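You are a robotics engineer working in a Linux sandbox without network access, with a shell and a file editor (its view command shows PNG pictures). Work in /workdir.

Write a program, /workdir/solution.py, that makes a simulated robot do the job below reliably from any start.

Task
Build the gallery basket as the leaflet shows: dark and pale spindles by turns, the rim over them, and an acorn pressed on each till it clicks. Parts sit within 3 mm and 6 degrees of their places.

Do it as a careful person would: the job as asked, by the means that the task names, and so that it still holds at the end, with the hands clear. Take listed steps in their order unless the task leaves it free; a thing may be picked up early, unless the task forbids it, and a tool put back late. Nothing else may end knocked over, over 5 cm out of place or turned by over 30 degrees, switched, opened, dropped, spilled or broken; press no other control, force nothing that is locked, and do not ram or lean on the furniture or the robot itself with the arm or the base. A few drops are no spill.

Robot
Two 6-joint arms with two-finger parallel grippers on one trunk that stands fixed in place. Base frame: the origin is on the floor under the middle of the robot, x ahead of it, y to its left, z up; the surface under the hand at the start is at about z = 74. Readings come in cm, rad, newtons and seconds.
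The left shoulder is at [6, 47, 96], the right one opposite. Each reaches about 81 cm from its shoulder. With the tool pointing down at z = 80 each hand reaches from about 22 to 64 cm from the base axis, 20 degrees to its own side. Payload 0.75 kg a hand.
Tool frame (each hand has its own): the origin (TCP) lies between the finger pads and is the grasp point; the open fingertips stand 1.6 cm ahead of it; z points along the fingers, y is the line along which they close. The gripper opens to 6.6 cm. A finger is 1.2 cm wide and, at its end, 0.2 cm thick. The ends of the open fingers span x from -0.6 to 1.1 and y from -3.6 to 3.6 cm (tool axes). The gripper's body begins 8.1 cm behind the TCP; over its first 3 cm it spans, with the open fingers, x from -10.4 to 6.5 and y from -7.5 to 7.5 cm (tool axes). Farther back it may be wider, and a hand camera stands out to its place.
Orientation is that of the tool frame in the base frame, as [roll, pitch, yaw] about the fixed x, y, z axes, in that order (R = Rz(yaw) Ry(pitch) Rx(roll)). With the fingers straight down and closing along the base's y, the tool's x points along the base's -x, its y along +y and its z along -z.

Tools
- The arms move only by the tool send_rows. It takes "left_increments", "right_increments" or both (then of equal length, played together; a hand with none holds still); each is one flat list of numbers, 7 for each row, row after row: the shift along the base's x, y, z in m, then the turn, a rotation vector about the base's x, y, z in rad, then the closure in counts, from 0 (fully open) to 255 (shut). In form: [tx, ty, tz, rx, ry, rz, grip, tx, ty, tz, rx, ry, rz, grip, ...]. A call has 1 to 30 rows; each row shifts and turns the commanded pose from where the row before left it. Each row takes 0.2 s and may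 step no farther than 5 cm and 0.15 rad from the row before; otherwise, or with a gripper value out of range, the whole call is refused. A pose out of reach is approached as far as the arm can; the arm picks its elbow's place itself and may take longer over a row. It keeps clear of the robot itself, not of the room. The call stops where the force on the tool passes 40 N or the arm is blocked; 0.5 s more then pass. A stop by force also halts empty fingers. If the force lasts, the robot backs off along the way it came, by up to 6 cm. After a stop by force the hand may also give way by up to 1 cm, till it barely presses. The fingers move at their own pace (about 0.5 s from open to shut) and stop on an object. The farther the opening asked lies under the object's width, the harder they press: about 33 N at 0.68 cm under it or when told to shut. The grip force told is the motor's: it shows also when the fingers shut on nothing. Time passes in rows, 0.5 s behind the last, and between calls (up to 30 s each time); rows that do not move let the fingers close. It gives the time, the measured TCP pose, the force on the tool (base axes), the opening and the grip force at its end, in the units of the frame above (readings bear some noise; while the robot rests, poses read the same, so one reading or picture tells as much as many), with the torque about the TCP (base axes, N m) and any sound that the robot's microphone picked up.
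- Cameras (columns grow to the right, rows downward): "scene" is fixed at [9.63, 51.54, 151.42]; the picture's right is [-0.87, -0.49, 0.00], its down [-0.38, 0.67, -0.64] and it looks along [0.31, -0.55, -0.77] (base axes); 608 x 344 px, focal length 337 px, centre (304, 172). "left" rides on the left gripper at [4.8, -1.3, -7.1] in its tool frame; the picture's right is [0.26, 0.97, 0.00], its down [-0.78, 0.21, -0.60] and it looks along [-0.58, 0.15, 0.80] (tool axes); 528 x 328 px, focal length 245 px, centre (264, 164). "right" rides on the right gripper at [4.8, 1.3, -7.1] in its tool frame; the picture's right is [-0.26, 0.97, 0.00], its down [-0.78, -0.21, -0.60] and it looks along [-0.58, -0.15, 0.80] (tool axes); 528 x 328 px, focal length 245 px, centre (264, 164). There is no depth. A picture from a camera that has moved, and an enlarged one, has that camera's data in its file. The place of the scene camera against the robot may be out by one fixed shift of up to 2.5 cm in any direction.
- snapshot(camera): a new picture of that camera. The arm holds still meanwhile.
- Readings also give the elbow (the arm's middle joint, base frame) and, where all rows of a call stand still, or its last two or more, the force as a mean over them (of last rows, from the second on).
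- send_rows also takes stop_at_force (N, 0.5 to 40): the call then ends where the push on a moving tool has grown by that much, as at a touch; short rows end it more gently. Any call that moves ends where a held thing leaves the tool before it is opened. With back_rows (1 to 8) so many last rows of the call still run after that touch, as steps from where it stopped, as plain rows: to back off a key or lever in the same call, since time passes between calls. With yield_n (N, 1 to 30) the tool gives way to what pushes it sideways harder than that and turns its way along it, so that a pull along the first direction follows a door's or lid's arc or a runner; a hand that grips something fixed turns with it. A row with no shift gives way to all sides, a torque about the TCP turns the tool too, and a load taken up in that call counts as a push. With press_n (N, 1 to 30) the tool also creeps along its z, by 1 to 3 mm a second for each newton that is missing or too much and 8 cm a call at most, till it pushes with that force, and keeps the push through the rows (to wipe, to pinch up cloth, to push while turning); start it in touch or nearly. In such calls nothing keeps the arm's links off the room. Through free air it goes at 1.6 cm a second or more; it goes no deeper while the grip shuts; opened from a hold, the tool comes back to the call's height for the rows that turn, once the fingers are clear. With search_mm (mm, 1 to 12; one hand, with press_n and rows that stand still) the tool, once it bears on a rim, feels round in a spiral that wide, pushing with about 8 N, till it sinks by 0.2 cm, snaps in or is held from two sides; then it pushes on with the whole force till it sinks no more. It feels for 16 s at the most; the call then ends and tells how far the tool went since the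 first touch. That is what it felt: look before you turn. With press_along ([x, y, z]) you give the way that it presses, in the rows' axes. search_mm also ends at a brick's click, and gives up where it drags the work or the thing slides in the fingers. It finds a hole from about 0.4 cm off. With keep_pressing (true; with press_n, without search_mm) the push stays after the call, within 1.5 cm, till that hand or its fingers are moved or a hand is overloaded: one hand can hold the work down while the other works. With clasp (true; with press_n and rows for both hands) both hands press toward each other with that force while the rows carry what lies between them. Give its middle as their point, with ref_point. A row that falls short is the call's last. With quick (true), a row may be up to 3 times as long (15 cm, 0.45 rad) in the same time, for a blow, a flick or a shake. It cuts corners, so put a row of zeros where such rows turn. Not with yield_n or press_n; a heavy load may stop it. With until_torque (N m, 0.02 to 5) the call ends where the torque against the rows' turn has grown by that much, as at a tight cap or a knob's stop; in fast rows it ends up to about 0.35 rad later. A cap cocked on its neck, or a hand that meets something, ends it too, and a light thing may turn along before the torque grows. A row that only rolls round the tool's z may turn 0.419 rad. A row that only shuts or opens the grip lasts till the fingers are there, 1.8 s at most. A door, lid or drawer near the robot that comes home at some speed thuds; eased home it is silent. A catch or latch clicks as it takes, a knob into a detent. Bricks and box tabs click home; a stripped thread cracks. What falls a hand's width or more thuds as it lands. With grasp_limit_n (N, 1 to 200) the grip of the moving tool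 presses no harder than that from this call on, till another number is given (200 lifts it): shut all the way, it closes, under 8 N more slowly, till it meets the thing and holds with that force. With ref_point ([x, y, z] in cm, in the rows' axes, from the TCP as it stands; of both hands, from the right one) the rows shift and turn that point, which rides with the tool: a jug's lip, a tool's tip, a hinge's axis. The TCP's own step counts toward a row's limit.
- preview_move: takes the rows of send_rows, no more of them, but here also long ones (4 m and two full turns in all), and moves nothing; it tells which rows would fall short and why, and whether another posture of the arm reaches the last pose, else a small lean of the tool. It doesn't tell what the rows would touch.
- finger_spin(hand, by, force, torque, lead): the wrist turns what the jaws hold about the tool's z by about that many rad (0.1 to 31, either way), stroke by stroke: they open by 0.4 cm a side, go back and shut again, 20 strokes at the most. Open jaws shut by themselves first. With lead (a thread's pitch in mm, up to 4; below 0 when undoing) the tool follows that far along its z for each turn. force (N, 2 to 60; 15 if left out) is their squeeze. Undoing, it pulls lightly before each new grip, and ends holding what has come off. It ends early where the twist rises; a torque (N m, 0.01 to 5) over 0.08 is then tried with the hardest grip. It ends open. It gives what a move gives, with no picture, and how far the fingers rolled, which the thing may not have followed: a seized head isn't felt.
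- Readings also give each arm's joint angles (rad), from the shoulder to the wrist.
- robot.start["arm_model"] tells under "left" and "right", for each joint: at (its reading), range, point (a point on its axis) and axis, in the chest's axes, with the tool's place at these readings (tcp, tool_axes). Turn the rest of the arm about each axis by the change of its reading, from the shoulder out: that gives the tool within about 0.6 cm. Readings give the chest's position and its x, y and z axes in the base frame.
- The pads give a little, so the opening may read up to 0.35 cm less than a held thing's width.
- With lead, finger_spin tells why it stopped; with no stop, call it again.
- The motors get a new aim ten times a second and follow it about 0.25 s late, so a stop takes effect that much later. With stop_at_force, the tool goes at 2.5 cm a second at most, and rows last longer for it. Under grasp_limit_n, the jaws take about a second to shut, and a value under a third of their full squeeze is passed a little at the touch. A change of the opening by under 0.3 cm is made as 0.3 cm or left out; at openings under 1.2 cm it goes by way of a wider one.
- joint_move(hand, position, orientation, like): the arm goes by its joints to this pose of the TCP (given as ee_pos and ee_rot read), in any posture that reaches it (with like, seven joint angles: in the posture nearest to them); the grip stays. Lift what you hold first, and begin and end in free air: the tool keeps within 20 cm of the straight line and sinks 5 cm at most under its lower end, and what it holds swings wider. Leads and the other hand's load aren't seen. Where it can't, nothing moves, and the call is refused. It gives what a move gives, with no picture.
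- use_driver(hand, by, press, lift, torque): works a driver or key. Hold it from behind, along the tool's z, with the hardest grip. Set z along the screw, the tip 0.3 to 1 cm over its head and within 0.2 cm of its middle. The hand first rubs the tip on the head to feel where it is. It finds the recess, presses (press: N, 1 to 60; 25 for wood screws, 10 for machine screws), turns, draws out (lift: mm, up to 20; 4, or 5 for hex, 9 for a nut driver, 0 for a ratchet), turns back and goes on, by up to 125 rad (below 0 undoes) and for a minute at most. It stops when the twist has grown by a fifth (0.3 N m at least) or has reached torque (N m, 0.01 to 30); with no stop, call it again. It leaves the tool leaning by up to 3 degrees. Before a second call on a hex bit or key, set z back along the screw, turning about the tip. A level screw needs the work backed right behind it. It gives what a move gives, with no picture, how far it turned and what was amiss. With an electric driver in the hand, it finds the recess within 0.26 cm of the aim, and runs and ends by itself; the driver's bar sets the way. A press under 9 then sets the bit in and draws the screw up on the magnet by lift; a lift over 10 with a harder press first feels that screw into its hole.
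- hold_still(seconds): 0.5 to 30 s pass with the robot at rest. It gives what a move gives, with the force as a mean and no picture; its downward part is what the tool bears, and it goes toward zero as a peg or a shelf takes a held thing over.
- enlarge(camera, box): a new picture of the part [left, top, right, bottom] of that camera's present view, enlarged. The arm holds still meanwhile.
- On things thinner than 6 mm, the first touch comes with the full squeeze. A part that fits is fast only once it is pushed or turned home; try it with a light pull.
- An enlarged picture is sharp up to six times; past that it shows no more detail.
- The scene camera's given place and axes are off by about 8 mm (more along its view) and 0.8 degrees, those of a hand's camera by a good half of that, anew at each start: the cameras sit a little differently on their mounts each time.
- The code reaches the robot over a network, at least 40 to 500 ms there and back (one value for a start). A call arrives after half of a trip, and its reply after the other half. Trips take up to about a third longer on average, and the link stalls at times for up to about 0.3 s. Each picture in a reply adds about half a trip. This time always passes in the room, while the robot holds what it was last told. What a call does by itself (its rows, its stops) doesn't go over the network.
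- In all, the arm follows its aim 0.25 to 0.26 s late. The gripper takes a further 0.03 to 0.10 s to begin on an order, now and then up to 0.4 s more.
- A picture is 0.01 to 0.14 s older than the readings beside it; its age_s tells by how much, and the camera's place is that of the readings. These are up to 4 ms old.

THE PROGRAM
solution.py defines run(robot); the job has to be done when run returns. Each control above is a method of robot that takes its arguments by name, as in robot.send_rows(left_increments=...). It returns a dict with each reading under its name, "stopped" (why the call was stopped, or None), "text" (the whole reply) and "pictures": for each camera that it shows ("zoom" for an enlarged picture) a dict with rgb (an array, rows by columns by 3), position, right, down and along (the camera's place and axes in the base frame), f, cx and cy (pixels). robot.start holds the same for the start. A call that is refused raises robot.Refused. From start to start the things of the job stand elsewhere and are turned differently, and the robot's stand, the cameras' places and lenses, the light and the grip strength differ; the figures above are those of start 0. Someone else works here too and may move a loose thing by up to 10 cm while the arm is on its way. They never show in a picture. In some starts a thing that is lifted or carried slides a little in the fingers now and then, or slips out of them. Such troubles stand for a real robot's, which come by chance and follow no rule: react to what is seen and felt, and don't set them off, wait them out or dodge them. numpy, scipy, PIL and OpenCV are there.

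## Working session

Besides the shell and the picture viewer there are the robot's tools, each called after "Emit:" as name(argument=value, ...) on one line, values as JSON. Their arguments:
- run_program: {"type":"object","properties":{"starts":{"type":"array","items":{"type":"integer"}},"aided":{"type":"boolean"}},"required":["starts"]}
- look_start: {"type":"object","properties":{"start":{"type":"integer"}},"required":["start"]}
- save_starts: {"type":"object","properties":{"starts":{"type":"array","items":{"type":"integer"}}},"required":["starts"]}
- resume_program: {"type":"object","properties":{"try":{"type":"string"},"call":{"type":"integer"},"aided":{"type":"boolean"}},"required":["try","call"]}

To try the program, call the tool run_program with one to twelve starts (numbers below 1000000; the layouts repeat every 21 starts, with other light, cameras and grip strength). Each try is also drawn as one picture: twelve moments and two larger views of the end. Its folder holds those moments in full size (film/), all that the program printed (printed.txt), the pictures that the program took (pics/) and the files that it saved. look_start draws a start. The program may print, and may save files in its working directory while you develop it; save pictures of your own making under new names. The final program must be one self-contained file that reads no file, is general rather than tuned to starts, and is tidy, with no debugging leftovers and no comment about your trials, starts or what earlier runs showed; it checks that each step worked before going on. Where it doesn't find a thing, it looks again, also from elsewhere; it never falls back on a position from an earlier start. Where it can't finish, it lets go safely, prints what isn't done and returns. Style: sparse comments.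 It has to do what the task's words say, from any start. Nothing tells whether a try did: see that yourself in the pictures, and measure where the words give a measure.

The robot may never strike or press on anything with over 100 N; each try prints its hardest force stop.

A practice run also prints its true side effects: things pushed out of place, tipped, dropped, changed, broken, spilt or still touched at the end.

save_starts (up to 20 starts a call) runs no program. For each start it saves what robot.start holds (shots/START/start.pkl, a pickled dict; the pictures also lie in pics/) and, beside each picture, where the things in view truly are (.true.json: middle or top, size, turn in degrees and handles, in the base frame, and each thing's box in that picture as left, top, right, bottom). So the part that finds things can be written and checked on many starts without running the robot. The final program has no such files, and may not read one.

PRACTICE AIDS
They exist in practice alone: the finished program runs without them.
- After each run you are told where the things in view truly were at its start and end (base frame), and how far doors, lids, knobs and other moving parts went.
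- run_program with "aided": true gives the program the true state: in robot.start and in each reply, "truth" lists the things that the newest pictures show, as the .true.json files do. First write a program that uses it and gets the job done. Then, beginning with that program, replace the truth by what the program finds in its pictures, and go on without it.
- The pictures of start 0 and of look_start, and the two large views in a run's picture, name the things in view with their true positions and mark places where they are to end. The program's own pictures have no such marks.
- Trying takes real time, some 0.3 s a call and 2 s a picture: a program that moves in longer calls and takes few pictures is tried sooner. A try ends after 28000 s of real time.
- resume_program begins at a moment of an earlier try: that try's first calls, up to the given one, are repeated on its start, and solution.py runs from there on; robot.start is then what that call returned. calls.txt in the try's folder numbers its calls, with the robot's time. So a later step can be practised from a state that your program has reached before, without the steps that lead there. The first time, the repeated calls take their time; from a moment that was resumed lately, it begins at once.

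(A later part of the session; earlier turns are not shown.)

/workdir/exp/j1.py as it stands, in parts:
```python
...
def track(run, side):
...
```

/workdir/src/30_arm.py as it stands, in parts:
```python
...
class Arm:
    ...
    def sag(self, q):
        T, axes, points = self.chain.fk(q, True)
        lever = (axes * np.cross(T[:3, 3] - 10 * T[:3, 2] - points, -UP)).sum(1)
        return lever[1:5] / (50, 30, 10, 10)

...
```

```bash
cd /workdir && cat src/35_room.py src/40_hands.py
```

```text
def hand_points(opening):
    """Points on the hand's hull in the tool frame."""
    points = []
    for z in np.arange(1.6, -6.7, -0.8):
        x0, x1, y0, y1 = (np.interp(-z, -FINGER[:, 0], FINGER[:, k]) for k in (1, 2, 3, 4))
        points += [(x, side * (opening / 2 + y), z) for x in np.linspace(x0, x1, 3) for y in (y0, y1) for side in (1, -1)]
    points += [(x, y, z) for x in (-2.5, 0, 2.5) for y in np.linspace(-7.6, 7.6, 11) for z in (-8, -11)]
    points += [(x, y, z) for x, z in ((4.2, -8), (5.6, -7.1), (6.6, -8.5)) for y in (-3, -1, 1, 3)]
    points += [(x, y, z) for x, z in ((-4.5, -11), (-6.5, -10.8), (-8.7, -9.5), (-10.8, -11.8)) for y in (-4, -2, 0, 2, 4)]
    return np.vstack([points] + [circle(4.0, z, 10) for z in (-14, -18, -22)])


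def posts_at(P, radius, height):
    """Obstacles are upright cylinders: x, y, radius and top."""
    P = np.atleast_2d(P)
    return np.c_[P[:, :2], np.full(len(P), radius), np.broadcast_to(TABLE + height, len(P))]


def clearances(points, posts, most=5.0):
    """Each point's distance from the nearest post."""
    flat = points.reshape(-1, 3)
    low, high, span = flat.min(0) - most, flat.max(0) + most, posts[:, 2:3]
    posts = posts[((posts[:, :2] + span > low[:2]) & (posts[:, :2] - span < high[:2])).all(1) & (posts[:, 3] > low[2])]
    beside = np.hypot(points[..., :1] - posts[:, 0], points[..., 1:2] - posts[:, 1]) - posts[:, 2]
    over = points[..., 2:] - posts[:, 3]
    return np.where(np.minimum(beside, over) > 0, np.hypot(beside, over), np.maximum(beside, over)).min(-1, initial=most)


def pinch(point, R, depth):
    """The tool pose that has the point between its pads, this far behind the fingertips."""
    return tip_pose(point + R[:, 2] * depth, R)


def spins(n):
    return [pose(R=rot(UP * k * 2 * np.pi / n)) for k in range(n)]


class Part:
    """A part of the basket; its frame has the origin at its foot and z along its axis."""

    def __init__(self, kind, T):
        self.kind, self.T, self.seat, self.home = kind, T, None, False
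        self.profile = {"acorn": ACORN, "dish": DISH, "rim": RIM}.get(kind, SPINDLE)
        self.length, self.radius = self.profile[:, 1].max(), self.profile[:, 0].max()
        self.round = kind in ("dish", "rim")
        self.spins, self.holes = spins(8 if self.round else 36), list(range(8))

    @property
    def upright(self):
        return self.T[2, 2] > 0.9

    @property
    def middle(self):
        return apply(self.T, UP * self.length * 0.42)

    def hull(self):
        if self.round:
            return circle(self.radius, 0.0, 32)
        return np.linspace(0, self.length, int(self.length) + 2)[:, None] * UP

    def posts(self):
        if self.round:
            ring = apply(self.T, circle(self.radius - 1.25, self.length, 32))
            ring = posts_at(ring, 1.3, ring[:, 2] - TABLE)
            return np.vstack([ring, posts_at(self.T[:3, 3], 7.0, DISH_FLOOR)]) if self.kind == "dish" else ring
        P = apply(self.T, self.hull())
        if self.kind != "acorn" and self.upright:
            return np.vstack([posts_at(P[5], 0.85, P[0, 2] + COLLAR - TABLE), posts_at(P[-1], 0.4, P[-1, 2] - TABLE)])
        return posts_at(P, 0.95, P[:, 2] - TABLE + 0.9 * (not self.upright))

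    def grips(self):
        """Tool poses in the part's frame, each with the width between the fingers."""
        if self.round:
            wall = toward(np.pi / 8) * HOLE_CIRCLE + UP * 0.6
            return [(pinch(wall, hand_axes(np.pi / 8 + side, 0), 0.35), RIM_OUT - RIM_IN) for side in (np.pi / 2, -np.pi / 2)]
        height, width = (0.8, 1.88) if self.kind == "acorn" else (8.5, 0.78)
        if self.upright:
            depth = 0.35 if self.kind == "acorn" else 0.9
            return [(pinch(UP * height, hand_axes(0, lean), depth), width) for lean in np.arange(-0.2, 0.71, 0.1)]
        grips = [(pinch(UP * height, hand_axes(0, side * (np.pi / 2 - lean)), 0.3 if abs(lean) > 0.5 else 0.5), width)
                 for side in (1, -1) for lean in (0.9, 0.8, 0.7, 0.5, 0.25, 0, -0.25, -0.5, -0.7, -0.85)]
        if self.kind == "acorn":
            grips += [(pinch(UP * 1.21, np.array([side * Y, side * UP, X]).T, 0.4), self.length) for side in (1, -1)]
        return grips

    def edges(self, eye, step, low=-1.0, high=99.0):
        if self.round:
            return round_model(self.kind, self.holes)(eye, step)
        P, N = outline(self.profile, eye, step)
        keep = (P[:, 2] > low) & (P[:, 2] < high)
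        return [(P[keep], N[keep], self.kind)]

    def fit(self, views, T, spread, reach, pivot=None, axes=np.eye(3), **span):
        """Fits the part from the guess T, turning it about a point of its own."""
        pivot = UP * self.length * 0.42 if pivot is None else pivot
        fit = Fit(views, lambda eye, step: [(P - pivot, N, kind) for P, N, kind in self.edges(eye + pivot, step, **span)],
                  T @ pose(pivot), spread, reach, axes)
        fit.T = fit.T @ pose(-pivot)
        return fit


class Room:
    """The table's edges and what stands on it besides the parts of the basket."""

    def __init__(self, views, racks, parts):
        grid = table_grid(1.0)
        x, y = grid[..., 0], grid[..., 1]
        free = np.max([view.sees(grid, margin=0.3) * view.colour("table", grid) for view in views], 0) > 0.8
        self.front, self.left = x[free.mean(1) > 0.4].min(), y[:, free.mean(0) > 0.4].max()
        table = (x > self.front) & (y < self.left)
        height, known = np.zeros(x.shape), clearances(grid, np.vstack([part.posts() for part in parts])) < 1.5
        for rack in racks:
            along = unit(rack[-1] - rack[0])
            offset = abs((grid - rack.mean(0)) @ np.array([along, np.cross(UP, along)]).T) - (9.6, 2.2)
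            height[offset.max(-1) < 0] = RACK_TOP
            known |= offset.max(-1) < 1.7
        other = ndimage.binary_opening(table & ~free & ~known, np.ones((2, 2)))
        # Leaflets are tent cards that lean back from their lower edge.
        paper = ndimage.binary_opening(other & (consensus(views, "paper", grid) > 0.4), np.ones((2, 5)))
        foot = np.where(ndimage.binary_propagation(paper, mask=ndimage.binary_opening(other, np.ones((4, 4)))), x, 99).min(0)
        tent = (x >= foot) * np.minimum(1.75 * (x - ndimage.minimum_filter1d(foot, 7) + 1), 27)
        height = np.maximum(height, np.where(tent > 0, tent, other * (1 + 3 * ndimage.distance_transform_edt(other))))
        self.posts = posts_at(grid[height > 0], 0.7, height[height > 0])


class Bench:
    """What is known about the table, and how to look at, take and put down parts on it."""

    def __init__(self, robot):
        self.arms = self.left, self.right = Arm(robot, "left"), Arm(robot, "right")
        self.room, self.parts = None, []

    def posts(self, *without):
        return np.vstack([self.room.posts] + [part.posts() for part in self.parts if part not in without])

    def leeway(self, T, posts, opening, load=None):
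        """Room to spare round a hand at this pose; the farther from the fingertips, the more is kept back."""
        points = hand_points(opening)
        kept = np.clip(0.15 + 0.12 * (TIP[2] - points[:, 2]), 0, 1.1)
        if load is not None:
            points, kept = np.vstack([points, load]), np.r_[kept, np.full(len(load), 0.9)]
        points = apply(T, points)
        return (np.minimum(clearances(points, posts), points[:, 2] - TABLE + 0.45 * (kept < 0.3)) - kept).min()

    def travel(self, arm, T, **options):
        """Goes to a pose by the joints, as high over things as is needed."""
        for other in self.arms:
            if other is not arm and not other.parked:
                self.park(other)
        self.cross(arm, T, **options)

    def cross(self, arm, T, **options):
        start, goal, up = arm.q, arm.posture(T), np.zeros(6)
        if self.room:
            posts, load = self.posts(arm.load), arm.burden()
            ends = [self.leeway(arm.tool(q), posts, arm.opening, load) for q in (start, goal)]
            shares = np.linspace(0, 1, 17)[1:-1]
            wanted = np.minimum(1.8, np.minimum(ends[0] + 12 * shares, ends[1] + 12 * (1 - shares)) - 0.3)
            while up[1] > -0.5 and not all(
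                    self.leeway(arm.tool(start + up + (goal - start) * u), posts, arm.opening, load) > least
                    for u, least in zip(shares, wanted)):
                up[1] -= 0.04
        if up[1]:
            arm.swing(start + up)
            arm.swing(goal + up)
        arm.swing(goal, **options)

    def park(self, arm):
        self.cross(arm, pose(arm.base * (1, 1, 0) + (27, 0, TABLE + 35), hand_axes(0, 0)))
        arm.parked = True

    def lookout(self, arm, target, distance, turn=0.0, tilt=-0.3, roll=0.0, lowest=16):
        """A pose near the one asked for from which the arm sees the target."""
        posts = self.posts(arm.load) if self.room else None
        for k in range(25):
            R = hand_axes(arm.outward(target) + turn * 0.97 ** k, tilt + 0.05 * k) @ rot(UP * roll)
            for more in range(0, 20, 2):
                T = arm.viewpoint(target, R, distance + more, 0.2)
                if T[2, 3] > TABLE + lowest and (posts is None or self.leeway(T, posts, OPEN, arm.burden()) > 2):
                    if arm.comfort(T) > 0.1:
                        return T
                    break
        return None

    def peer(self, target, distance, lowest=6):
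        """Brings the nearer hand's camera to look at a point, with nothing in between if it can."""
        posts, found = self.posts(), []
        for arm in self.arms:
            for turn in (0, 0.6, -0.6, 1.2, -1.2):
                T = self.lookout(arm, target, distance, turn, lowest=lowest) if gap(target, arm.base) < 78 else None
                if T is not None:
                    ray = unit((T @ arm.true_mount())[:3, 3] - target)
                    hidden = clearances(target + ray * np.arange(4, 16)[:, None], posts).min() < 1.2
                    found.append((2 * hidden + 0.01 * gap(target, arm.base) + 0.1 * abs(turn) - ray[2], arm, T))
                    if not hidden:
                        break
        if not found:
            raise Trouble("a part lies out of reach")
        _, arm, T = min(found, key=lambda option: option[0])
        if arm.grip:
            arm.fingers(OPEN)
        self.travel(arm, T, rest=1)
        return arm

    def refit(self, part, view, shift):
        """Updates a resting part from a close picture; tells whether it is there."""
        if part.round:
            fit = part.fit([view], on_table(*part.T[:2, 3], heading(part.T[:3, 0])), [shift, shift, 0.2, 0.01, 0.01, 0.05], shift)
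        elif part.upright:
            hidden = 0 if part.kind == "acorn" else TENON + 0.1
            fit = part.fit([view], part.T, [shift, shift, 0.1, 0.02, 0.02, 1e-3], shift, low=hidden - 0.05)
        else:
            across = unit(np.cross(UP, part.T[:3, 2]))
            fit = part.fit([view], part.T, [shift, shift, 0.15, 1e-3, 0.03, 0.25], shift,
                           axes=np.array([part.T[:3, 2], across, np.cross(part.T[:3, 2], across)]).T)
        log('  refit', part.kind, between(part.T, fit.T), 'share %.2f n %d' % (fit.share, fit.count))
        if fit.share > 0.55 and fit.count > 25:
            part.T = fit.T
        return fit.share > 0.55 and fit.count > 25

    def examine(self, part):
        """Looks at a loose part from close by and finds how it lies."""
        arm = self.peer(part.middle, 19)
        view = arm.look(apply(part.T, part.hull()), 3.0)
        if part.kind == "acorn":
            patch = part.middle + np.dstack([*np.mgrid[-2.5:2.6:0.1, -2.5:2.6:0.1], np.zeros((51, 51))])
            blobs = peaks(ndimage.uniform_filter(view.colour("acorn", patch), 15), patch, 2.0, 0.5)
            if not blobs:
                raise Trouble("an acorn is not where it was")
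            middle = min(blobs, key=lambda blob: gap(blob[0], part.middle))[0]
            fits = [part.fit([view], pose(middle - UP * 0.94), [0.3, 0.3, 0.1, 0.01, 0.01, 1e-3], 0.3)]
            for yaw in np.arange(0, 6.28, np.pi / 6):
                R = rot(UP * yaw) @ rot(Y * np.pi / 2)
                fits.append(part.fit([view], pose(middle - R[:, 2], R), [0.3, 0.3, 0.1, 1e-3, 0.02, 0.3], 0.3,
                                     axes=rot(UP * yaw)))
            log('  examine', np.array([fit.share for fit in fits]))
            part.T = max(fits, key=lambda fit: fit.share).T
        if not self.refit(part, view, 0.8):
            raise Trouble("a part is not where it was")

    def easiest(self, arm, T, grip, spins, posts, opening, lift=3.0):
        """The cost and the tool pose of the easiest turn about its axis to grip a part that is at T."""
        options = []
        for spin in spins:
            tool = T @ spin @ grip
            if tool[2, 2] < -0.55 and abs(tool[2, 1]) < 0.4:
                q = arm.posture(tool)
                comfort = min(arm.chain.comfort(q), arm.comfort(shifted(tool, UP * lift)))
                if comfort > 0:
                    options.append((1 + tool[2, 2] + 6 * tool[2, 1] ** 2 + 0.04 * abs(q[5]) + 0.1 * abs(q[3])
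                                    + 1.5 * max(0.25 - comfort, 0), tool))
        best = (np.inf, None)
        for cost, tool in sorted(options, key=lambda option: option[0]):
            if cost > best[0]:
                break
            leeway = self.leeway(tool, posts, opening)
            if leeway > 0 and cost + max(0.5 - leeway, 0) < best[0]:
                best = (cost + max(0.5 - leeway, 0), tool)
        return best

    def plan(self, part, goals):
        """The easiest way to take a part to one of the poses that goals(arm) gives: arm, grip, width and goal."""
        posts, takes, best = self.posts(part), [], (np.inf, None)
        for arm in self.arms:
            if gap(part.T[:3, 3], arm.base) < 80:
                for grip, width in part.grips():
                    cost, tool = self.easiest(arm, part.T, grip, part.spins, posts, width + 1.4)
                    takes += [(cost, arm, tool, width)] * (tool is not None)
        known = {}
        for cost, arm, tool, width in sorted(takes, key=lambda take: take[0]):
            if cost > best[0]:
                break
            grip = inv(part.T) @ tool
            for goal in known.get(arm) or known.setdefault(arm, goals(arm)):
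                more = self.easiest(arm, goal, grip, part.spins, posts, width + 1.4)[0]
                if cost + more < best[0]:
                    best = (cost + more, (arm, grip, width, goal))
                if more < np.inf:
                    break
        log('plan', part.kind, part.T[:3, 3], part.T[:3, 2], 'cost %.2f' % best[0], best[1] and (best[1][0].side, (part.T @ best[1][1])[:3, 2], best[1][3][:3, 3]))
        return best[1]

    def take(self, arm, part, grip, width):
        """Picks a part up, looking at it twice on the way."""
        def at(height):
            T = part.T @ grip
            tips = apply(T, hand_points(width + 1.4))[:, 2].min() - TABLE
            return shifted(T, UP * (height + max(0.08 - tips, 0)))

        over = 1.5 if part.round or part.kind == "acorn" else 2.0
        arm.fingers(min(width + 3.0, OPEN))
        self.travel(arm, at(over + 3.0), rest=1)
        for shift in (0.8, 0.3):
            if not self.refit(part, arm.look(apply(part.T, part.hull()), 1.5), shift):
                raise Trouble("a part is not where it was")
            if arm.comfort(at(0)) < -0.1:
                raise Trouble("a part lies out of reach")
            if shift > 0.5:
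                arm.line(at(over + 0.7), 1.0)
                arm.settle(at(over + 0.5), within=0.25, height=0.4, lean=0.04)
        arm.fingers(width + 1.4)
        arm.line(at(0.7), 0.7)
        arm.settle(at(0.6), within=0.2, height=0.4, tries=2)
        arm.settle(at(0), within=0.15, height=0.15, tries=5)
        log('  at grip', between(at(0), arm.tool()))
        arm.grip = 255
        arm.play([], rest=4)
        log('  gripped', arm.opening, between(at(0), arm.tool()))
        if not -0.4 < arm.opening - width < 0.15:
            raise Trouble("the fingers did not close on the part as expected")
        arm.load, arm.hold, arm.width = part, inv(arm.tool()) @ part.T, arm.opening
        arm.hold[1, 3] -= apply(arm.hold @ grip, TIP)[1]
        arm.rise(3.5, 0.6)

    def feel(self, arm):
        """Finds how the part sits in the fingers now."""
        part = arm.load
        if arm.opening < arm.width - 0.45:
            raise Trouble("a part slipped out of the fingers")
        T, axes = arm.tool() @ arm.hold, arm.tool()[:3, :3]
        pivot = apply(inv(arm.hold), TIP - UP * 0.5)
        view = arm.look(apply(T, part.hull()), 2.0)
        span = {} if part.round or part.kind == "acorn" else {"high": COLLAR}
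        fits = []
        for turn in (0, 0.1, -0.1, 0.22, -0.22, 0.36, -0.36, 0.55, -0.55):
            guess = nudge(T @ pose(pivot), np.r_[0, 0, 0, axes[:, 1] * turn]) @ pose(-pivot)
            loose = 0.25 if fits else 0.1
            fits.append(part.fit([view], guess, [loose, 0.1, loose, 0.04, 0.1, 0.03], 0.6, pivot, axes, **span))
            if fits[-1].share > 0.75:
                break
        fit = max(fits, key=lambda fit: fit.share)
        log('  in hand', between(arm.hold, inv(arm.tool()) @ fit.T), 'shares', np.array([fit.share for fit in fits]), fit.count)
        if fit.share < 0.4:
            raise Trouble("the part in the fingers is not to be seen")
        arm.hold = inv(arm.tool()) @ fit.T

    def holding_at(self, arm, goal):
        """The tool pose nearest to the present one that has the held part at the goal, whatever its turn."""
        T = arm.tool() @ arm.hold
        R = turn_onto(T[:3, 2], goal[:3, 2]) @ T[:3, :3]
        if arm.load.round:
            R = rot(UP * wrap(heading(goal[:3, 0]) - heading(R[:, 0]), np.pi / 4)) @ R
        return pose(goal[:3, 3], R) @ inv(arm.hold)

    def carry(self, arm, goal, height):
        """Brings the held part to this height over the goal."""
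        part = arm.load
        tool = self.easiest(arm, goal, inv(arm.hold), part.spins, self.posts(part), arm.width + 0.8)[1]
        if tool is None:
            raise Trouble("the part cannot be put in its place as it is held")
        self.travel(arm, shifted(tool, UP * height), rest=1)

    def release(self, arm, T):
        part, arm.load = arm.load, None
        part.T = T
        arm.fingers(arm.width + 1.3)
        arm.rise(3.5, 0.7)

    def enter(self, arm, aim, mouth):
        """Brings the held part down to its place, which aim(arm) finds, from the height where it first can touch."""
        for attempt in range(10):
            if attempt % 2 == 0:
                if attempt:
                    arm.rise(2.2, 1.0)
                goal = aim(arm)
                self.feel(arm)
                T, foot = self.holding_at(arm, goal), arm.hold[:3, 3]
                if arm.comfort(T) < -0.12:
                    raise Trouble("the part cannot be put in its place as it is held")
                arm.line(shifted(T, UP * (mouth + 1.0)), 0.7)
            arm.settle(shifted(T, UP * (mouth + 0.4)), foot, within=0.08, height=0.2)
            log('  hover', apply(arm.tool(), foot) - goal[:3, 3] - UP * mouth)
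            if arm.lower(shifted(T, UP * (mouth - 0.5)), foot) < 0.25:
                log('  entered', attempt)
                return T, goal
            log('  missed')
            arm.rise(0.9, 0.5)
        raise Trouble("the part would not go into its place")
```

```bash
cd /workdir && cat src/50_job.py exp/dev.py exp/r1.py exp/j1.py exp/off.py exp/show.py exp/rp.py build.sh
```

```text
SURVEY = ((32, 42), (50, 40), (64, 24), (48, 18), (32, 18), (34, -4), (56, -2))


class Job(Bench):
    def __init__(self, robot):
        super().__init__(robot)
        self.calibration = Calibration(self.arms)
        self.dish = self.rim = self.site = None

    def all_of(self, *kinds):
        return [part for part in self.parts if part.kind in kinds]

    def sight(self, view, places):
        """Uses the dish or the rim, where the picture shows them well, to calibrate the arm."""
        for kind in places:
            T, score = spot_round(view, kind)
            fit = fit_round(view, kind, T, 1.5, 0.05) if score > 0.3 else None
            if fit and fit.share > 0.65 and fit.count > 120:
                places[kind] = self.calibration.add(view, fit, places[kind])

    def survey(self, places):
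        views = []
        for arm in self.arms:
            if arm.grip:
                arm.fingers(OPEN)
            for x, y in SURVEY:
                T = self.lookout(arm, np.array([x, arm.sign * y, TABLE]), 42, lowest=27)
                if T is not None:
                    self.travel(arm, T, rest=1)
                    views.append(arm.look())
                    self.sight(views[-1], places)
        return views

    def calibrate(self, places, dish):
        for arm in sorted(self.arms, key=lambda arm: arm.parked):
            if arm.grip:
                arm.fingers(OPEN)
            for turn, tilt, roll, distance in ((0, -0.1, 1.5, 27), (0.7, 0.3, 0, 26), (0, 0.45, 0, 27), (-0.7, 0.3, 0, 26),
                                               (0, -0.1, -1.5, 26), (0, 0.5, -2.6, 25), (0, -0.3, 0, 24)):
                T = self.lookout(arm, dish[:3, 3] + UP * DISH_TOP, distance, turn, tilt, roll)
                if T is not None:
                    self.travel(arm, T, rest=1)
                    self.sight(arm.look(apply(dish, circle(DISH_R, 1, 16)), 2.5), places)

    def begin(self):
        """Calibrates the arms and maps the table."""
        for arm in self.arms:
            arm.rise(max(0, TABLE + 32 - arm.tool()[2, 3]))
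        places = {"dish": None, "rim": None}
        views = self.survey(places)
        if None in places.values():
            raise Trouble("the dish or the rim is not to be seen")
        self.calibrate(places, self.calibration.where(places["dish"]))
        for view in views:
            view.T, view.tool = view.arm.camera(view.q)[0], view.arm.tool(view.q)
            view.cast = np.median(view.arm.casts, 0)
        racks = [find_rack(views, kind) for kind in ("dark", "pale")]
        if any(rack is None for rack in racks):
            raise Trouble("a rack of spindles is not to be seen")
        self.parts = [Part(kind, self.calibration.where(place)) for kind, place in places.items()]
        self.dish, self.rim = self.parts
        for kind, rack in zip(("dark", "pale"), racks):
            self.parts += [Part(kind, pose(foot + UP * (RACK_TOP - TENON))) for foot in rack]
        self.parts += [Part("acorn", on_table(*p[:2])) for p, _ in find_acorns(views)[:8]]
        self.room = Room(views, racks, self.parts)
        self.site = self.choose_site()
        log('begin', 'dish', self.dish.T[:3, 3], 'rim', self.rim.T[:3, 3], 'site', self.site, 'acorns', np.array([p.T[:2, 3] for p in self.all_of('acorn')]).round(1).tolist())

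    def route(self, site):
        return np.linspace(self.dish.T[:3, 3], site, 12)

    def choose_site(self):
        """A place for the dish where both hands reach all its holes, with a free way to it."""
        posts, here = self.posts(self.dish, *self.all_of("acorn")), self.dish.T[:3, 3]
        sites = [here] + [np.array([x, y, TABLE]) for x in np.arange(11.5, 24) + self.room.front for y in range(-10, 11)]

        def cost(site):
            reach = max(gap(site, self.left.base) - 2, gap(site, self.right.base))
            way = clearances(self.route(site)[3:], posts, 15).min() - DISH_R if site is not here else 9
            return max(reach, 54) + 0.3 * max(self.room.front + 17 - site[0], 0) + 2 * (site is not here) \
                + 0.03 * gap(site, here) + 10 * max(1.5 - way, 0)
        return min(sites, key=cost)

    def spots(self, arm, part):
        """Free places on the table where this arm works well, the best first."""
        grid = table_grid(2.0).reshape(-1, 3)
        grid = grid[(grid[:, 0] > self.room.front + 4) & (grid[:, 1] < self.room.left - 5) & (gap(grid, arm.base) < 56)]
        posts = np.vstack([self.posts(part), posts_at(self.route(self.site), DISH_R + 4, 11)])
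        space = clearances(grid, posts, 9)
        score = 10 - 0.05 * abs(gap(grid, arm.base) - 40) - 0.01 * gap(grid, part.middle) + 0.15 * space \
            - 0.15 * np.maximum(self.room.front + 10 - grid[:, 0], 0) - 0.04 * np.maximum(abs(grid[:, 1]) - 30, 0)
        return [p for p, _ in peaks(score * (space > 3.5), grid, 6.0, 1.0)[:5]]

    def set_down(self, arm, goal):
        self.carry(arm, goal, 2.5)
        self.feel(arm)
        T = self.holding_at(arm, goal)
        arm.line(shifted(T, UP * 0.6), 0.7)
        arm.settle(shifted(T, UP * 0.5), within=0.3, tries=2)
        arm.lower(shifted(T, UP * 0.03), arm.hold[:3, 3], 0.3)
        self.release(arm, arm.tool() @ arm.hold)

    def move_acorn(self, acorn):
        """Stands an acorn on a free spot or, failing that, lays it down where it is easier to take."""
        def standing(arm):
            return [pose(p) for p in self.spots(arm, acorn)]

        def lying(arm):
            return [pose(p + UP * 0.94, rot(UP * (arm.outward(p) + np.pi + turn)) @ rot(Y * np.pi / 2))
                    for p in self.spots(arm, acorn)[:3] for turn in (0, 0.5, -0.5, 1.0, -1.0)]

        way = self.plan(acorn, standing) or self.plan(acorn, lying)
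        if not way:
            raise Trouble("an acorn cannot be taken where it lies")
        arm, grip, width, goal = way
        self.take(arm, acorn, grip, width)
        self.set_down(arm, goal)
        acorn.T = on_table(*acorn.middle[:2])

    def centre_dish(self):
        """Clears the way and draws the dish to its site with a fingertip in its hollow."""
        for acorn in self.all_of("acorn"):
            if gap(self.route(self.site), acorn.middle).min() < DISH_R + 2.5 or gap(self.site, acorn.middle) < DISH_R + 5:
                self.examine(acorn)
                self.move_acorn(acorn)
                return
        arm = self.peer(self.dish.middle, 26, 14)
        if not self.refit(self.dish, arm.look(apply(self.dish.T, self.dish.hull()), 2.5), 1.0):
            raise Trouble("the dish is not where it was")
        way, posts = unit((self.site - self.dish.T[:3, 3]) * (1, 1, 0)), self.posts(self.dish)
        ends = [on_table(*p[:2], height=DISH_FLOOR) for p in
                (self.dish.T[:3, 3] + way * (RECESS_R - 1.8), self.site + way * (RECESS_R - 1.0))]
        options = []
        for arm in self.arms:
            for lean in (0, 0.2, 0.4, 0.6):
                grip = tip_pose(UP * 0.5 * lean, hand_axes(0, lean))
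                costs, poses = zip(*(self.easiest(arm, T, grip, spins(36), posts, 0) for T in ends))
                options.append((sum(costs), arm, poses))
        cost, arm, (first, last) = min(options, key=lambda option: option[0])
        if cost == np.inf:
            raise Trouble("the dish cannot be drawn nearer")
        arm.fingers(0)
        self.travel(arm, shifted(first, UP * 3), rest=1)
        arm.settle(shifted(first, UP * 1.5), within=0.25, height=0.5)
        floor = arm.lower(shifted(first, -UP * 0.6), TIP, 0.4) - 0.6
        log('tow', arm.side, 'floor', floor + DISH_FLOOR, first[:3, 2], last[:3, 2])
        here, count = arm.tool(), int(gap(first[:3, 3], last[:3, 3]) / 2.5) + 1
        for k in range(count):
            arm.line(nudge(here, between(here, shifted(last, UP * floor)) * (k + 1) / count), 0.6)
            log('  towing', arm.tip(), arm.force)
        arm.line(shifted(arm.tool(), UP * 4 - way * 0.5), 1.0)
        self.dish.T = on_table(*self.site[:2], heading(self.dish.T[:3, 0]))
        places = {"dish": None}
        self.calibrate(places, self.dish.T)
        if places["dish"] is None:
            raise Trouble("the dish is not to be seen")
        self.dish.T = self.calibration.where(places["dish"])
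        log('towed', self.dish.T[:3, 3], self.site)

    def place_of(self, kind, hole):
        """Where a part belongs on the dish."""
        height = DISH_TOP - TENON + {"rim": COLLAR, "acorn": COLLAR + RIM_TOP}.get(kind, 0)
        return self.dish.T @ pose(HOLES[hole] * (kind != "rim") + UP * height)

    def seated(self, *kinds):
        return [part for part in self.all_of(*kinds) if part.seat is not None]

    def find_basket(self, view, shift, point):
        """Updates the dish and all that is built on it, if the picture tells well where the point on it is."""
        built = [self.dish] + self.seated("dark", "pale", "rim", "acorn")
        frames = [inv(self.dish.T) @ part.T for part in built]

        def model(eye, step):
            return [(apply(frame, P), N @ frame[:3, :3].T, kind) for part, frame in zip(built, frames)
                    for P, N, kind in part.edges(apply(inv(frame), eye), step, low=TENON * (part.profile is SPINDLE))]

        guess = on_table(*self.dish.T[:2, 3], heading(self.dish.T[:3, 0]))
        fit = Fit([view], model, guess, [shift, shift, 0.2, 0.01, 0.01, 0.05], shift)
        log('  basket', between(guess, fit.T), 'share %.2f n %d doubt %.3f' % (fit.share, fit.count, fit.doubt_at(point)))
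        if fit.share < 0.4 or fit.count < 50 or fit.doubt_at(point) > 0.06:
            return False
        for part, frame in zip(built, frames):
            part.T = fit.T @ frame
        return True

    def aim(self, arm, hole):
        """Finds the held part's place from just above it, or else from farther back."""
        goal, here = self.place_of(arm.load.kind, hole), arm.tool()
        if not self.find_basket(arm.look(), 1.0, goal[:3, 3]):
            T = self.lookout(arm, self.dish.middle + UP * 2, 24, tilt=np.arccos(-here[2, 2]) - 0.3, lowest=10)
            if T is not None:
                self.travel(arm, T, rest=1)
            if not self.find_basket(arm.look(), 1.5, goal[:3, 3]):
                raise Trouble("the basket is not where it was")
            self.travel(arm, shifted(here, (self.place_of(arm.load.kind, hole) - goal)[:3, 3]), rest=1)
        return self.place_of(arm.load.kind, hole)

    def set_spindle(self, kind):
        taken = {part.seat: part.kind for part in self.seated("dark", "pale")}
        rings = apply(self.dish.T, HOLES)
        first = min(hole for hole in taken if taken[hole] == "dark") if taken else gap(rings, self.left.base).argmax()
        holes = [hole for hole in range((first + (kind == "pale")) % 2, 8, 2) if hole not in taken]

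        def goals(arm):
            return [self.place_of(kind, hole) for hole in sorted(holes, key=lambda hole: -gap(rings[hole], arm.base))]

        for spindle in self.all_of(kind):
            way = spindle.seat is None and self.plan(spindle, goals)
            if way:
                break
        else:
            raise Trouble("no %s spindle can be taken" % kind)
        arm, grip, width, goal = way
        hole = gap(rings, goal[:3, 3]).argmin()
        self.take(arm, spindle, grip, width)
        self.carry(arm, goal, TENON + 2.5)
        T, goal = self.enter(arm, lambda arm: self.aim(arm, hole), TENON)
        left = arm.lower(T, arm.hold[:3, 3])
        log('  seated', left)
        self.release(arm, goal)
        spindle.seat = hole
        self.dish.holes.remove(hole)

    def step(self):
        """Does the next piece of work; tells whether there was any."""
        if gap(self.dish.T[:3, 3], self.site) > 3:
            self.centre_dish()
        elif len(self.seated("dark")) < 4:
            self.set_spindle("dark")
        elif len(self.seated("pale")) < 4:
            self.set_spindle("pale")
        else:
            return False
        return True


import pickle as _pickle, os as _os, time as _time, copy as _copy
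np.set_printoptions(precision=2, suppress=True, linewidth=220)
_LOG = open('log.txt', 'w', buffering=1)
def log(*a): print('[%d]' % (_BASE[0] + len(_REC)), *a, file=_LOG)
_REC = []
class Recorder:
    def __init__(self, robot):
        self._r = robot; self.start = robot.start; self.Refused = robot.Refused; self.truth = robot.start.get('truth')
    def __getattr__(self, name):
        def call(**kw):
            r = getattr(self._r, name)(**kw)
            slim = {k: v for k, v in r.items() if k != 'pictures'}
            slim['pictures'] = {c: {k: (cv2.imencode('.png', v)[1] if k == 'rgb' else v) for k, v in p.items()} for c, p in r.get('pictures', {}).items()}
            _REC.append((name, kw, slim)); self.truth = r.get('truth', self.truth)
            if r.get('stopped'): log('STOP', r['stopped'])
            for k, v in r.items():
                if 'sound' in k or 'heard' in k: log('SOUND', k, v)
            return r
        return call
def save_rec(robot): _pickle.dump((robot.start, _REC, _BASE[0]), open('rec.pkl', 'wb'))

class _Pick(_pickle.Pickler):
    def persistent_id(self, o):
        if isinstance(o, type) and o.__name__ in globals() and globals()[o.__name__] is o and o.__module__ == __name__: return o.__name__
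        if isinstance(o, Recorder): return '@robot'
class _Unpick(_pickle.Unpickler):
    def persistent_load(self, i): return self.robot if i == '@robot' else globals()[i]
_BASE = [0]
def checkpoint(job, tag=''):
    n = _BASE[0] + len(_REC)
    with open('ck_%d.pkl' % n, 'wb') as f: _Pick(f).dump(job)
    log('checkpoint', n, tag)
def restore(robot, run, n):
    u = _Unpick(open(_os.path.join('/workdir/runs', run, 'ck_%d.pkl' % n), 'rb')); u.robot = robot
    _BASE[0] = n
    return u.load()


def run(robot):
    import traceback
    robot = Recorder(robot)
    job = Job(robot)
    try:
        job.begin()
        checkpoint(job, 'begun')
        while job.step():
            checkpoint(job, 't=%.0f' % max(a.reply['time'] for a in job.arms))
    except Exception as e:
        log(traceback.format_exc()); print('FAILED', repr(e))
    finally:
        save_rec(robot)
        _pickle.dump([a.errors for a in job.arms], open('errors.pkl', 'wb'))
exec(open('/workdir/exp/off.py').read())
def track(run, side):
    start, rec, base = pickle.load(open(run + '/rec.pkl', 'rb'))
    A = Arm(Fake(start), side); C = read_pose(start, side); aim = A.q.copy(); q = A.q.copy(); out = []
    for i, (n, k, r) in enumerate(rec):
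        if n == 'send_rows' and side + '_increments' in k:
            rows = np.array(k[side + '_increments']).reshape(-1, 7)
            a0, q0 = aim, q
            for row in rows:
                C = nudge(C, np.r_[row[:3] * 100, row[3:6]]); aim = A.chain.ik(C, aim)
            q = A.chain.ik(read_pose(r, side), aim)
            if r['stopped']: C, aim = read_pose(r, side), q
            out.append(dict(call=i + 1 + base, n=len(rows), a0=a0, a=aim, q0=q0, q=q, t=r['time'], F=np.array(r[side + '_wrist_force']), rows=rows, ja=np.array(r[side + '_joint angles'])))
    return A, out
if __name__ == '__main__':
    A, out = track(sys.argv[1], sys.argv[2])
    f = lambda v: ' '.join('%4d' % round(1000 * x) for x in v)
    t = 0
    for o in out:
        if int(sys.argv[3]) <= o['call'] <= int(sys.argv[4]):
            print(o['call'], o['n'], '%.1f' % (o['t'] - t), '| da', f(o['a'] - o['a0']), '| dq', f(o['q'] - o['q0']), '| e', f(o['q'] - o['a']), '| z %.2f' % A.chain.fk(o['q'])[2, 3], 'Fz', o['F'][2])
        t = o['t']
    print(o['q'])
import glob, pickle, sys, os, json
_src = ''.join(open(f).read() for f in sorted(glob.glob('/workdir/src/*.py')))
exec(compile(_src, 'src', 'exec'))
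np.set_printoptions(precision=2, suppress=True, linewidth=220)
def log(*a): print(*a)
class Fake:
    def __init__(self, start): self.start = start
def load(run, only=None, first=None):
    d = pickle.load(open(run + '/rec.pkl', 'rb')); start, rec = d[:2]; base = d[2] if len(d) > 2 else 0
    if 'arm_model' not in start or len(start.get('pictures', {})) < 3:
        s = run.split('_start')[-1].rstrip('/')
        for r in sorted(glob.glob('/workdir/runs/*_start' + s + '/rec.pkl'))[::-1]:
            st = pickle.load(open(r, 'rb'))[0]
            if 'arm_model' in st and len(st.get('pictures', {})) == 3: start = st; break
    arms = {s: Arm(Fake(start), s) for s in ('left', 'right')}
    if os.path.exists(run + '/errors.pkl'):
        for a, e in zip(arms.values(), pickle.load(open(run + '/errors.pkl', 'rb'))): a.errors = e
    views = []
    for i, (name, kw, r) in enumerate(rec):
        for s, a in arms.items():
            if s + '_ee_pos' in r:
                a.reply = r; a.q = a.chain.ik(read_pose(r, s), a.q)
        if name in ('snapshot', 'enlarge') and kw['camera'] != 'scene' and (only is None or i + 1 + base in only):
            a = arms[kw['camera']]
            p = dict(list(r['pictures'].values())[0]); p['rgb'] = cv2.imdecode(p['rgb'], 1)
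            q = a.chain.ik(camera_pose(p) @ inv(a.mount), a.q)
            v = View(p, a.camera(q)[0], a.tool(q), a.opening); v.arm, v.q, v.call, v.zoom = a, q, i + 1 + base, name == 'enlarge'
            views.append(v)
            if not v.zoom:
                tone = tones(v.rgb[::4, ::4]).reshape(-1, 3); table = tone[likeness('table', tone) > 0.9]
                if len(table) > 1000: a.casts.append(np.median(table, 0) - TABLE_TONE)
    for v in views: v.cast = np.median(v.arm.casts or [np.zeros(3)], 0)
    return start, rec, arms, views
def save(name, rgb): cv2.imwrite('/workdir/tmp/' + name, np.clip(rgb, 0, 255).astype(np.uint8)[..., ::-1])
def grid_of(ims, cols):
    h = max(i.shape[0] for i in ims); w = max(i.shape[1] for i in ims)
    out = np.zeros((h * ((len(ims) + cols - 1) // cols), w * cols, 3), np.float32)
    for k, im in enumerate(ims): out[k // cols * h:k // cols * h + im.shape[0], k % cols * w:k % cols * w + im.shape[1]] = im
    return out
def draw(view, P, colour=(255, 255, 0), im=None, k=1, r=1):
    if im is None: im = cv2.resize(view.rgb, None, fx=k, fy=k, interpolation=cv2.INTER_CUBIC)
    for u, v in (view.project(P) + 0.5) * k - 0.5:
        if abs(u) < 5000 and abs(v) < 5000: cv2.circle(im, (int(round(u)), int(round(v))), r - 1, colour, -1)
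    return im
# usage: show.py cols scale RUN:calls|regex[:lo:hi] ...
import pickle, sys, re, cv2, numpy as np
cols, scale = int(sys.argv[1]), float(sys.argv[2]); ims = []
for spec in sys.argv[3:]:
    run, pat, *rng = spec.split(':'); run = '/workdir/runs/' + run.replace('s', '_start') if run[0].isdigit() else run
    lo, hi = map(int, rng) if rng else (0, 10**9)
    d = pickle.load(open(run + '/rec.pkl', 'rb')); rec = d[1]; base = d[2]
    if re.fullmatch(r'[\d,]+', pat): calls = [int(c) for c in pat.split(',')]
    elif pat == 'all': calls = [i + 1 + base for i, r in enumerate(rec) if r[2]['pictures']]
    else: calls = [int(m) for m in re.findall(r'\[(\d+)\] +(?:' + pat + ')', open(run + '/log.txt').read())]
    for c in sorted(set(calls)):
        if not lo <= c <= hi: continue
        i = c - base - 1
        while not rec[i][2]['pictures']: i -= 1
        im = cv2.imdecode(list(rec[i][2]['pictures'].values())[0]['rgb'], 1)[..., ::-1]
        im = cv2.resize(im, (int(528 * scale), int(328 * scale)), interpolation=cv2.INTER_AREA)
        cv2.putText(im, '%s %d %s' % (run.split('start')[-1], i + 1 + base, rec[i][1].get('camera', '')[:1]), (2, 12), 0, 0.45, (0, 255, 255)); ims.append(im)
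ims = ims[:40]
ims += [np.zeros_like(ims[0])] * (-len(ims) % cols)
cv2.imwrite('/workdir/tmp/a.png', np.vstack([np.hstack(ims[k:k + cols]) for k in range(0, len(ims), cols)]))
"""rp.py RUN CHECKPOINT LO HI [cols scale]: replay from a checkpoint, draw the fits on pictures LO..HI"""
import sys, glob, pickle, traceback, re, os
os.chdir('/workdir/tmp')
run = '/workdir/runs/' + sys.argv[1].replace('s', '_start'); ck, lo, hi = map(int, sys.argv[2:5])
cols, scale = (int(sys.argv[5]), float(sys.argv[6])) if len(sys.argv) > 6 else (4, 0.7)
exec(compile(''.join(open(f).read() for f in sorted(glob.glob('/workdir/src/*.py')) + ['/workdir/exp/dev.py']), 'src', 'exec'))
start, rec, base = pickle.load(open(run + '/rec.pkl', 'rb'))
class End(BaseException): pass
class Replay:
    Refused = KeyError
    def __init__(s): s.start, s.i, s.last = start, ck - base, None
    def __getattr__(s, name):
        def call(**kw):
            if name in ('snapshot', 'enlarge'):
                while s.i < len(rec) and not rec[s.i][2]['pictures']: s.i += 1
            if s.i >= len(rec) or s.i + base >= hi: raise End
            r = dict(rec[s.i][2])
            if r['pictures'] and name not in ('snapshot', 'enlarge'): return s.last
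            s.i += 1
            if r['pictures']:
                p = dict(list(r['pictures'].values())[0]); p['rgb'] = cv2.imdecode(p['rgb'], 1); r['pictures'] = {'zoom': p, kw['camera']: p}
            else: s.last = r
            return r
        return call
robot = Replay()
def log(*a):
    if robot.i + base >= lo: print('[%d]' % (robot.i + base), *a)
best = {}
_init = Fit.__init__
def init(self, views, model, T, *a, **k):
    _init(self, views, model, T, *a, **k); c = robot.i + base
    key = (c, model.__name__)
    if c >= lo and (key not in best or self.share >= best[key][0]): best[key] = (self.share, views[0], model, self.T.copy())
Fit.__init__ = init
path = [p for p in [run + '/ck_%d.pkl' % ck] + glob.glob('/workdir/runs/*_start%s/ck_%d.pkl' % (run.split('start')[-1], ck)) if os.path.exists(p)]
if ck:
    u = _Unpick(open(path[0], 'rb')); u.robot = robot; job = u.load()
try:
    if not ck: job = Job(robot); job.begin()
    while job.step(): pass
except End: pass
except Exception: print(traceback.format_exc()[-600:])
ims = []
for (c, name), (share, v, model, T) in best.items():
    im = cv2.resize(np.uint8(255 * (v.rgb / 255.) ** 0.7), None, fx=scale, fy=scale, interpolation=cv2.INTER_AREA if scale < 1 else cv2.INTER_CUBIC)
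    for P, N, kind in model(apply(inv(T), v.eye), 4.0 / v.scale(T[:3, 3])):
        P, N = apply(T, P), N @ T[:3, :3].T; seen = v.sees(P, border=4.0); P, N = P[seen], N[seen]
        if not len(P): continue
        off, found = seek_edges(v, v.project(P), unit((N @ v.T[:3, :3])[:, :2]), kind, 2.5)
        for (x, y), o, f in zip((v.project(P) + 0.5) * scale - 0.5, off, found):
            cv2.circle(im, (int(round(x)), int(round(y))), 1 if scale >= 0.7 else 0, (255, 0, 255) if not f else (0, 255, 0) if abs(o) < 1.2 else (255, 255, 0), -1)
    cv2.putText(im, '%d %.2f' % (c, share), (2, 12), 0, 0.45, (255, 255, 0)); ims.append(im[..., ::-1])
if ims:
    ims += [np.zeros_like(ims[0])] * (-len(ims) % cols)
    cv2.imwrite('/workdir/tmp/a.png', np.vstack([np.hstack(ims[k:k + cols]) for k in range(0, len(ims), cols)]))
#!/bin/sh
cd /workdir; cat src/*.py exp/dev.py "$@" > solution.py; python3 -c "import ast;ast.parse(open('solution.py').read())"; python3 -m pyflakes solution.py 2>/dev/null | head
```

```bash
cd /workdir && cat exp/plot.py && cat > exp/j2.py <<'EOF'
exec(open('/workdir/exp/j1.py').read().split("if __name__")[0])
data = {}
for s in (4, 7, 10):
    for side in ('left', 'right'):
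        A, out = track('runs/018_start%d' % s, side)
        data[s, side] = (A, out)
pickle.dump({k: [dict(o, sag=v[0].sag(o['q'])) for o in v[1]] for k, v in data.items()}, open('tmp/j2.pkl', 'wb'))
for key, (A, out) in data.items():
    print(key, len(out))
    for j in range(6):
        line = '  j%d' % j
        for sgn in (1, -1):
            sel = [o for o in out if sgn * (o['q'] - o['q0'])[j] > 0.012 and sgn * (o['a'] - o['a0'])[j] > 0.005 and abs(o['F'][2]) < 25]
            if len(sel) < 4: continue
            e = np.array([(o['q'] - o['a'])[j] for o in sel]) * 1000
            sg = np.array([np.r_[0, A.sag(o['q']), 0][j] for o in sel])
            M = np.c_[np.ones(len(e)), sg]
            c = np.linalg.lstsq(M, e, rcond=None)[0]
            line += ' | %+d n%3d mean %5.1f sd %4.1f  fit %5.1f + %5.1f sag, rms %4.1f' % (sgn, len(e), e.mean(), e.std(), c[0], c[1], (M @ c - e).std())
        print(line)
EOF
python3 exp/j2.py
```

```text
import cv2,numpy as np
COL=[(200,80,0),(0,0,220),(0,150,0),(150,0,150),(0,140,200),(90,90,90)]
def panel(series,W=1100,H=170,title='',xs=None,line=True):
    im=np.full((H,W,3),255,np.uint8)
    xs=xs or [np.arange(len(s)) for s in series]
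    al=np.concatenate(series); lo,hi=np.nanmin(al),np.nanmax(al); hi+=1e-9
    x0,x1=min(np.min(x) for x in xs),max(np.max(x) for x in xs)+1e-9
    X=lambda x:int(50+(x-x0)/(x1-x0)*(W-60)); Y=lambda y:int(H-15-(y-lo)/(hi-lo)*(H-28))
    for t in np.linspace(lo,hi,5):
        cv2.line(im,(50,Y(t)),(W,Y(t)),(225,225,225)); cv2.putText(im,'%.3g'%t,(0,Y(t)+4),0,0.38,(0,0,0))
    for t in np.linspace(x0,x1,7): cv2.putText(im,'%.3g'%t,(X(t)-14,H-2),0,0.35,(0,0,0))
    for s,x,c in zip(series,xs,COL*5):
        P=[(X(a),Y(b)) for a,b in zip(x,s) if np.isfinite(b)]
        if line: cv2.polylines(im,[np.array(P)],False,c,1,cv2.LINE_AA)
        for p in P: cv2.circle(im,p,2,c,-1)
    cv2.putText(im,title,(60,12),0,0.45,(0,0,0)); return im
(4, 'left') 42
  j0 | +1 n 15 mean   0.5 sd  5.1  fit   0.5 +   0.0 sag, rms  5.1 | -1 n 17 mean   8.1 sd  5.7  fit   8.1 +   0.0 sag, rms  5.7
  j1 | +1 n 14 mean   2.4 sd 10.5  fit  13.8 + -10.9 sag, rms 10.5 | -1 n 16 mean  31.7 sd 10.8  fit   2.4 +  34.7 sag, rms  7.9
  j2 | +1 n 15 mean  -9.0 sd 15.7  fit  78.2 + -88.0 sag, rms 15.0 | -1 n 15 mean  -1.2 sd 22.5  fit -41.1 +  41.0 sag, rms 22.5
  j3 | +1 n 10 mean  -3.5 sd 11.8  fit  -5.7 + -70.7 sag, rms  9.8 | -1 n 11 mean -13.7 sd  4.8  fit -12.0 + -23.7 sag, rms  4.4
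  j4 | +1 n 15 mean   2.6 sd 13.7  fit   2.5 +  -5.7 sag, rms 13.6 | -1 n 17 mean   9.7 sd 18.9  fit   8.7 +   5.3 sag, rms 18.8
  j5 | +1 n 13 mean   6.4 sd  9.4  fit   6.4 +   0.0 sag, rms  9.4 | -1 n 14 mean   4.6 sd 14.5  fit   4.6 +   0.0 sag, rms 14.5
(4, 'right') 148
  j0 | +1 n 20 mean   1.5 sd  4.2  fit   1.5 +   0.0 sag, rms  4.2 | -1 n 14 mean   4.1 sd  5.4  fit   4.1 +   0.0 sag, rms  5.4
  j1 | +1 n 37 mean -13.2 sd 13.0  fit  24.6 + -34.5 sag, rms 12.2 | -1 n 30 mean  29.6 sd 10.7  fit   6.0 +  23.5 sag, rms  9.5
  j2 | +1 n 29 mean  14.2 sd 24.4  fit -78.5 +  90.5 sag, rms 22.7 | -1 n 30 mean  24.2 sd 23.3  fit -50.0 +  76.1 sag, rms 21.8
  j3 | +1 n 14 mean  -5.6 sd 15.8  fit  -2.0 +  25.6 sag, rms 15.1 | -1 n 15 mean  -9.8 sd 11.3  fit -10.7 + -56.0 sag, rms  5.8
  j4 | +1 n 32 mean  -8.8 sd 17.3  fit  -9.1 + -35.3 sag, rms 14.9 | -1 n 40 mean  -5.6 sd 20.1  fit  -3.6 + -12.2 sag, rms 19.8
  j5 | +1 n 20 mean   5.6 sd  7.0  fit   5.6 +   0.0 sag, rms  7.0 | -1 n 17 mean   1.1 sd 10.0  fit   1.1 +   0.0 sag, rms 10.0
(7, 'left') 75
  j0 | +1 n 15 mean   3.0 sd  7.6  fit   3.0 +   0.0 sag, rms  7.6 | -1 n 12 mean   5.1 sd  7.5  fit   5.1 +   0.0 sag, rms  7.5
  j1 | +1 n 29 mean -14.5 sd 10.4  fit  -6.1 +  -8.6 sag, rms 10.3 | -1 n 24 mean  26.7 sd 10.6  fit   2.1 +  29.0 sag, rms  8.4
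  j2 | +1 n 14 mean  -9.6 sd 12.6  fit  20.1 + -34.3 sag, rms 11.1 | -1 n 20 mean  14.2 sd 21.0  fit  46.7 + -35.0 sag, rms 20.4
  j3 | +1 n 17 mean   8.9 sd 26.8  fit   9.6 +  21.2 sag, rms 25.9 | -1 n 20 mean  21.0 sd 38.7  fit  14.2 +  42.5 sag, rms 37.1
  j4 | +1 n 21 mean   2.4 sd 13.1  fit   2.4 +  -0.1 sag, rms 13.1 | -1 n 19 mean   9.0 sd 16.0  fit   9.2 +   4.8 sag, rms 15.9
  j5 | +1 n 26 mean -12.2 sd 32.8  fit -12.2 +   0.0 sag, rms 32.8 | -1 n 17 mean -15.8 sd 27.4  fit -15.8 +   0.0 sag, rms 27.4
(7, 'right') 26
  j0 | +1 n 15 mean -10.2 sd  7.6  fit -10.2 +   0.0 sag, rms  7.6 | -1 n  9 mean  -6.8 sd  4.3  fit  -6.8 +   0.0 sag, rms  4.3
  j1 | +1 n 14 mean  -0.9 sd 17.6  fit -27.9 +  27.0 sag, rms 17.0 | -1 n 11 mean  27.9 sd 15.0  fit  -8.4 +  48.5 sag, rms 10.9
  j2 | +1 n 12 mean -33.3 sd 12.9  fit  19.2 + -54.5 sag, rms 11.2 | -1 n 12 mean -10.7 sd 34.4  fit  73.4 + -89.5 sag, rms 33.3
  j3 | -1 n  7 mean  20.7 sd 20.7  fit  18.6 +  21.2 sag, rms 20.5
  j4 | +1 n 11 mean  22.7 sd 24.4  fit  23.5 +  19.0 sag, rms 24.3 | -1 n 12 mean  23.6 sd 20.9  fit  24.4 +  22.0 sag, rms 19.8
  j5 | +1 n 11 mean -19.3 sd 34.2  fit -19.3 +   0.0 sag, rms 34.2 | -1 n  8 mean  -0.5 sd 10.9  fit  -0.5 +   0.0 sag, rms 10.9
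(10, 'left') 262
  j0 | +1 n 23 mean   2.0 sd  5.0  fit   2.0 +   0.0 sag, rms  5.0 | -1 n 26 mean   8.5 sd  5.5  fit   8.5 +   0.0 sag, rms  5.5
  j1 | +1 n 56 mean -10.3 sd  9.8  fit -12.0 +   1.6 sag, rms  9.8 | -1 n 55 mean  31.3 sd  7.2  fit  12.6 +  18.7 sag, rms  6.4
  j2 | +1 n 55 mean   3.0 sd 14.4  fit -31.5 +  34.7 sag, rms 14.1 | -1 n 43 mean  14.6 sd 20.0  fit  13.0 +   1.6 sag, rms 20.0
  j3 | +1 n 23 mean -34.7 sd 40.3  fit   7.0 + 272.8 sag, rms 30.3 | -1 n 20 mean -15.9 sd 19.8  fit -19.2 + -29.4 sag, rms 18.8
  j4 | +1 n 49 mean   0.6 sd 10.7  fit   0.9 +  -2.9 sag, rms 10.7 | -1 n 75 mean   1.2 sd 12.4  fit   2.6 +  -7.1 sag, rms 12.3
  j5 | +1 n 22 mean  15.0 sd 22.8  fit  15.0 +   0.0 sag, rms 22.8 | -1 n 28 mean  22.4 sd 35.8  fit  22.4 +   0.0 sag, rms 35.8
(10, 'right') 360
  j0 | +1 n 25 mean  -7.3 sd  5.2  fit  -7.3 +   0.0 sag, rms  5.2 | -1 n 21 mean  -4.2 sd  5.5  fit  -4.2 +   0.0 sag, rms  5.5
  j1 | +1 n 61 mean -13.4 sd 15.1  fit -22.4 +   8.3 sag, rms 15.0 | -1 n 58 mean  26.7 sd 13.1  fit   7.7 +  18.8 sag, rms 12.6
  j2 | +1 n 65 mean   5.0 sd 28.1  fit   7.7 +  -2.7 sag, rms 28.1 | -1 n 61 mean  22.6 sd 31.7  fit  23.9 +  -1.3 sag, rms 31.7
  j3 | +1 n 18 mean  17.1 sd 17.4  fit  19.7 + -39.3 sag, rms 14.9 | -1 n 23 mean  24.1 sd 18.5  fit  24.0 +   0.7 sag, rms 18.5
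  j4 | +1 n 73 mean  -1.8 sd 17.9  fit  -1.0 + -11.7 sag, rms 17.7 | -1 n 79 mean   3.0 sd 17.1  fit   2.0 +   6.0 sag, rms 17.1
  j5 | +1 n 32 mean -18.9 sd 17.6  fit -18.9 +   0.0 sag, rms 17.6 | -1 n 27 mean  -8.2 sd 17.5  fit  -8.2 +   0.0 sag, rms 17.5
```

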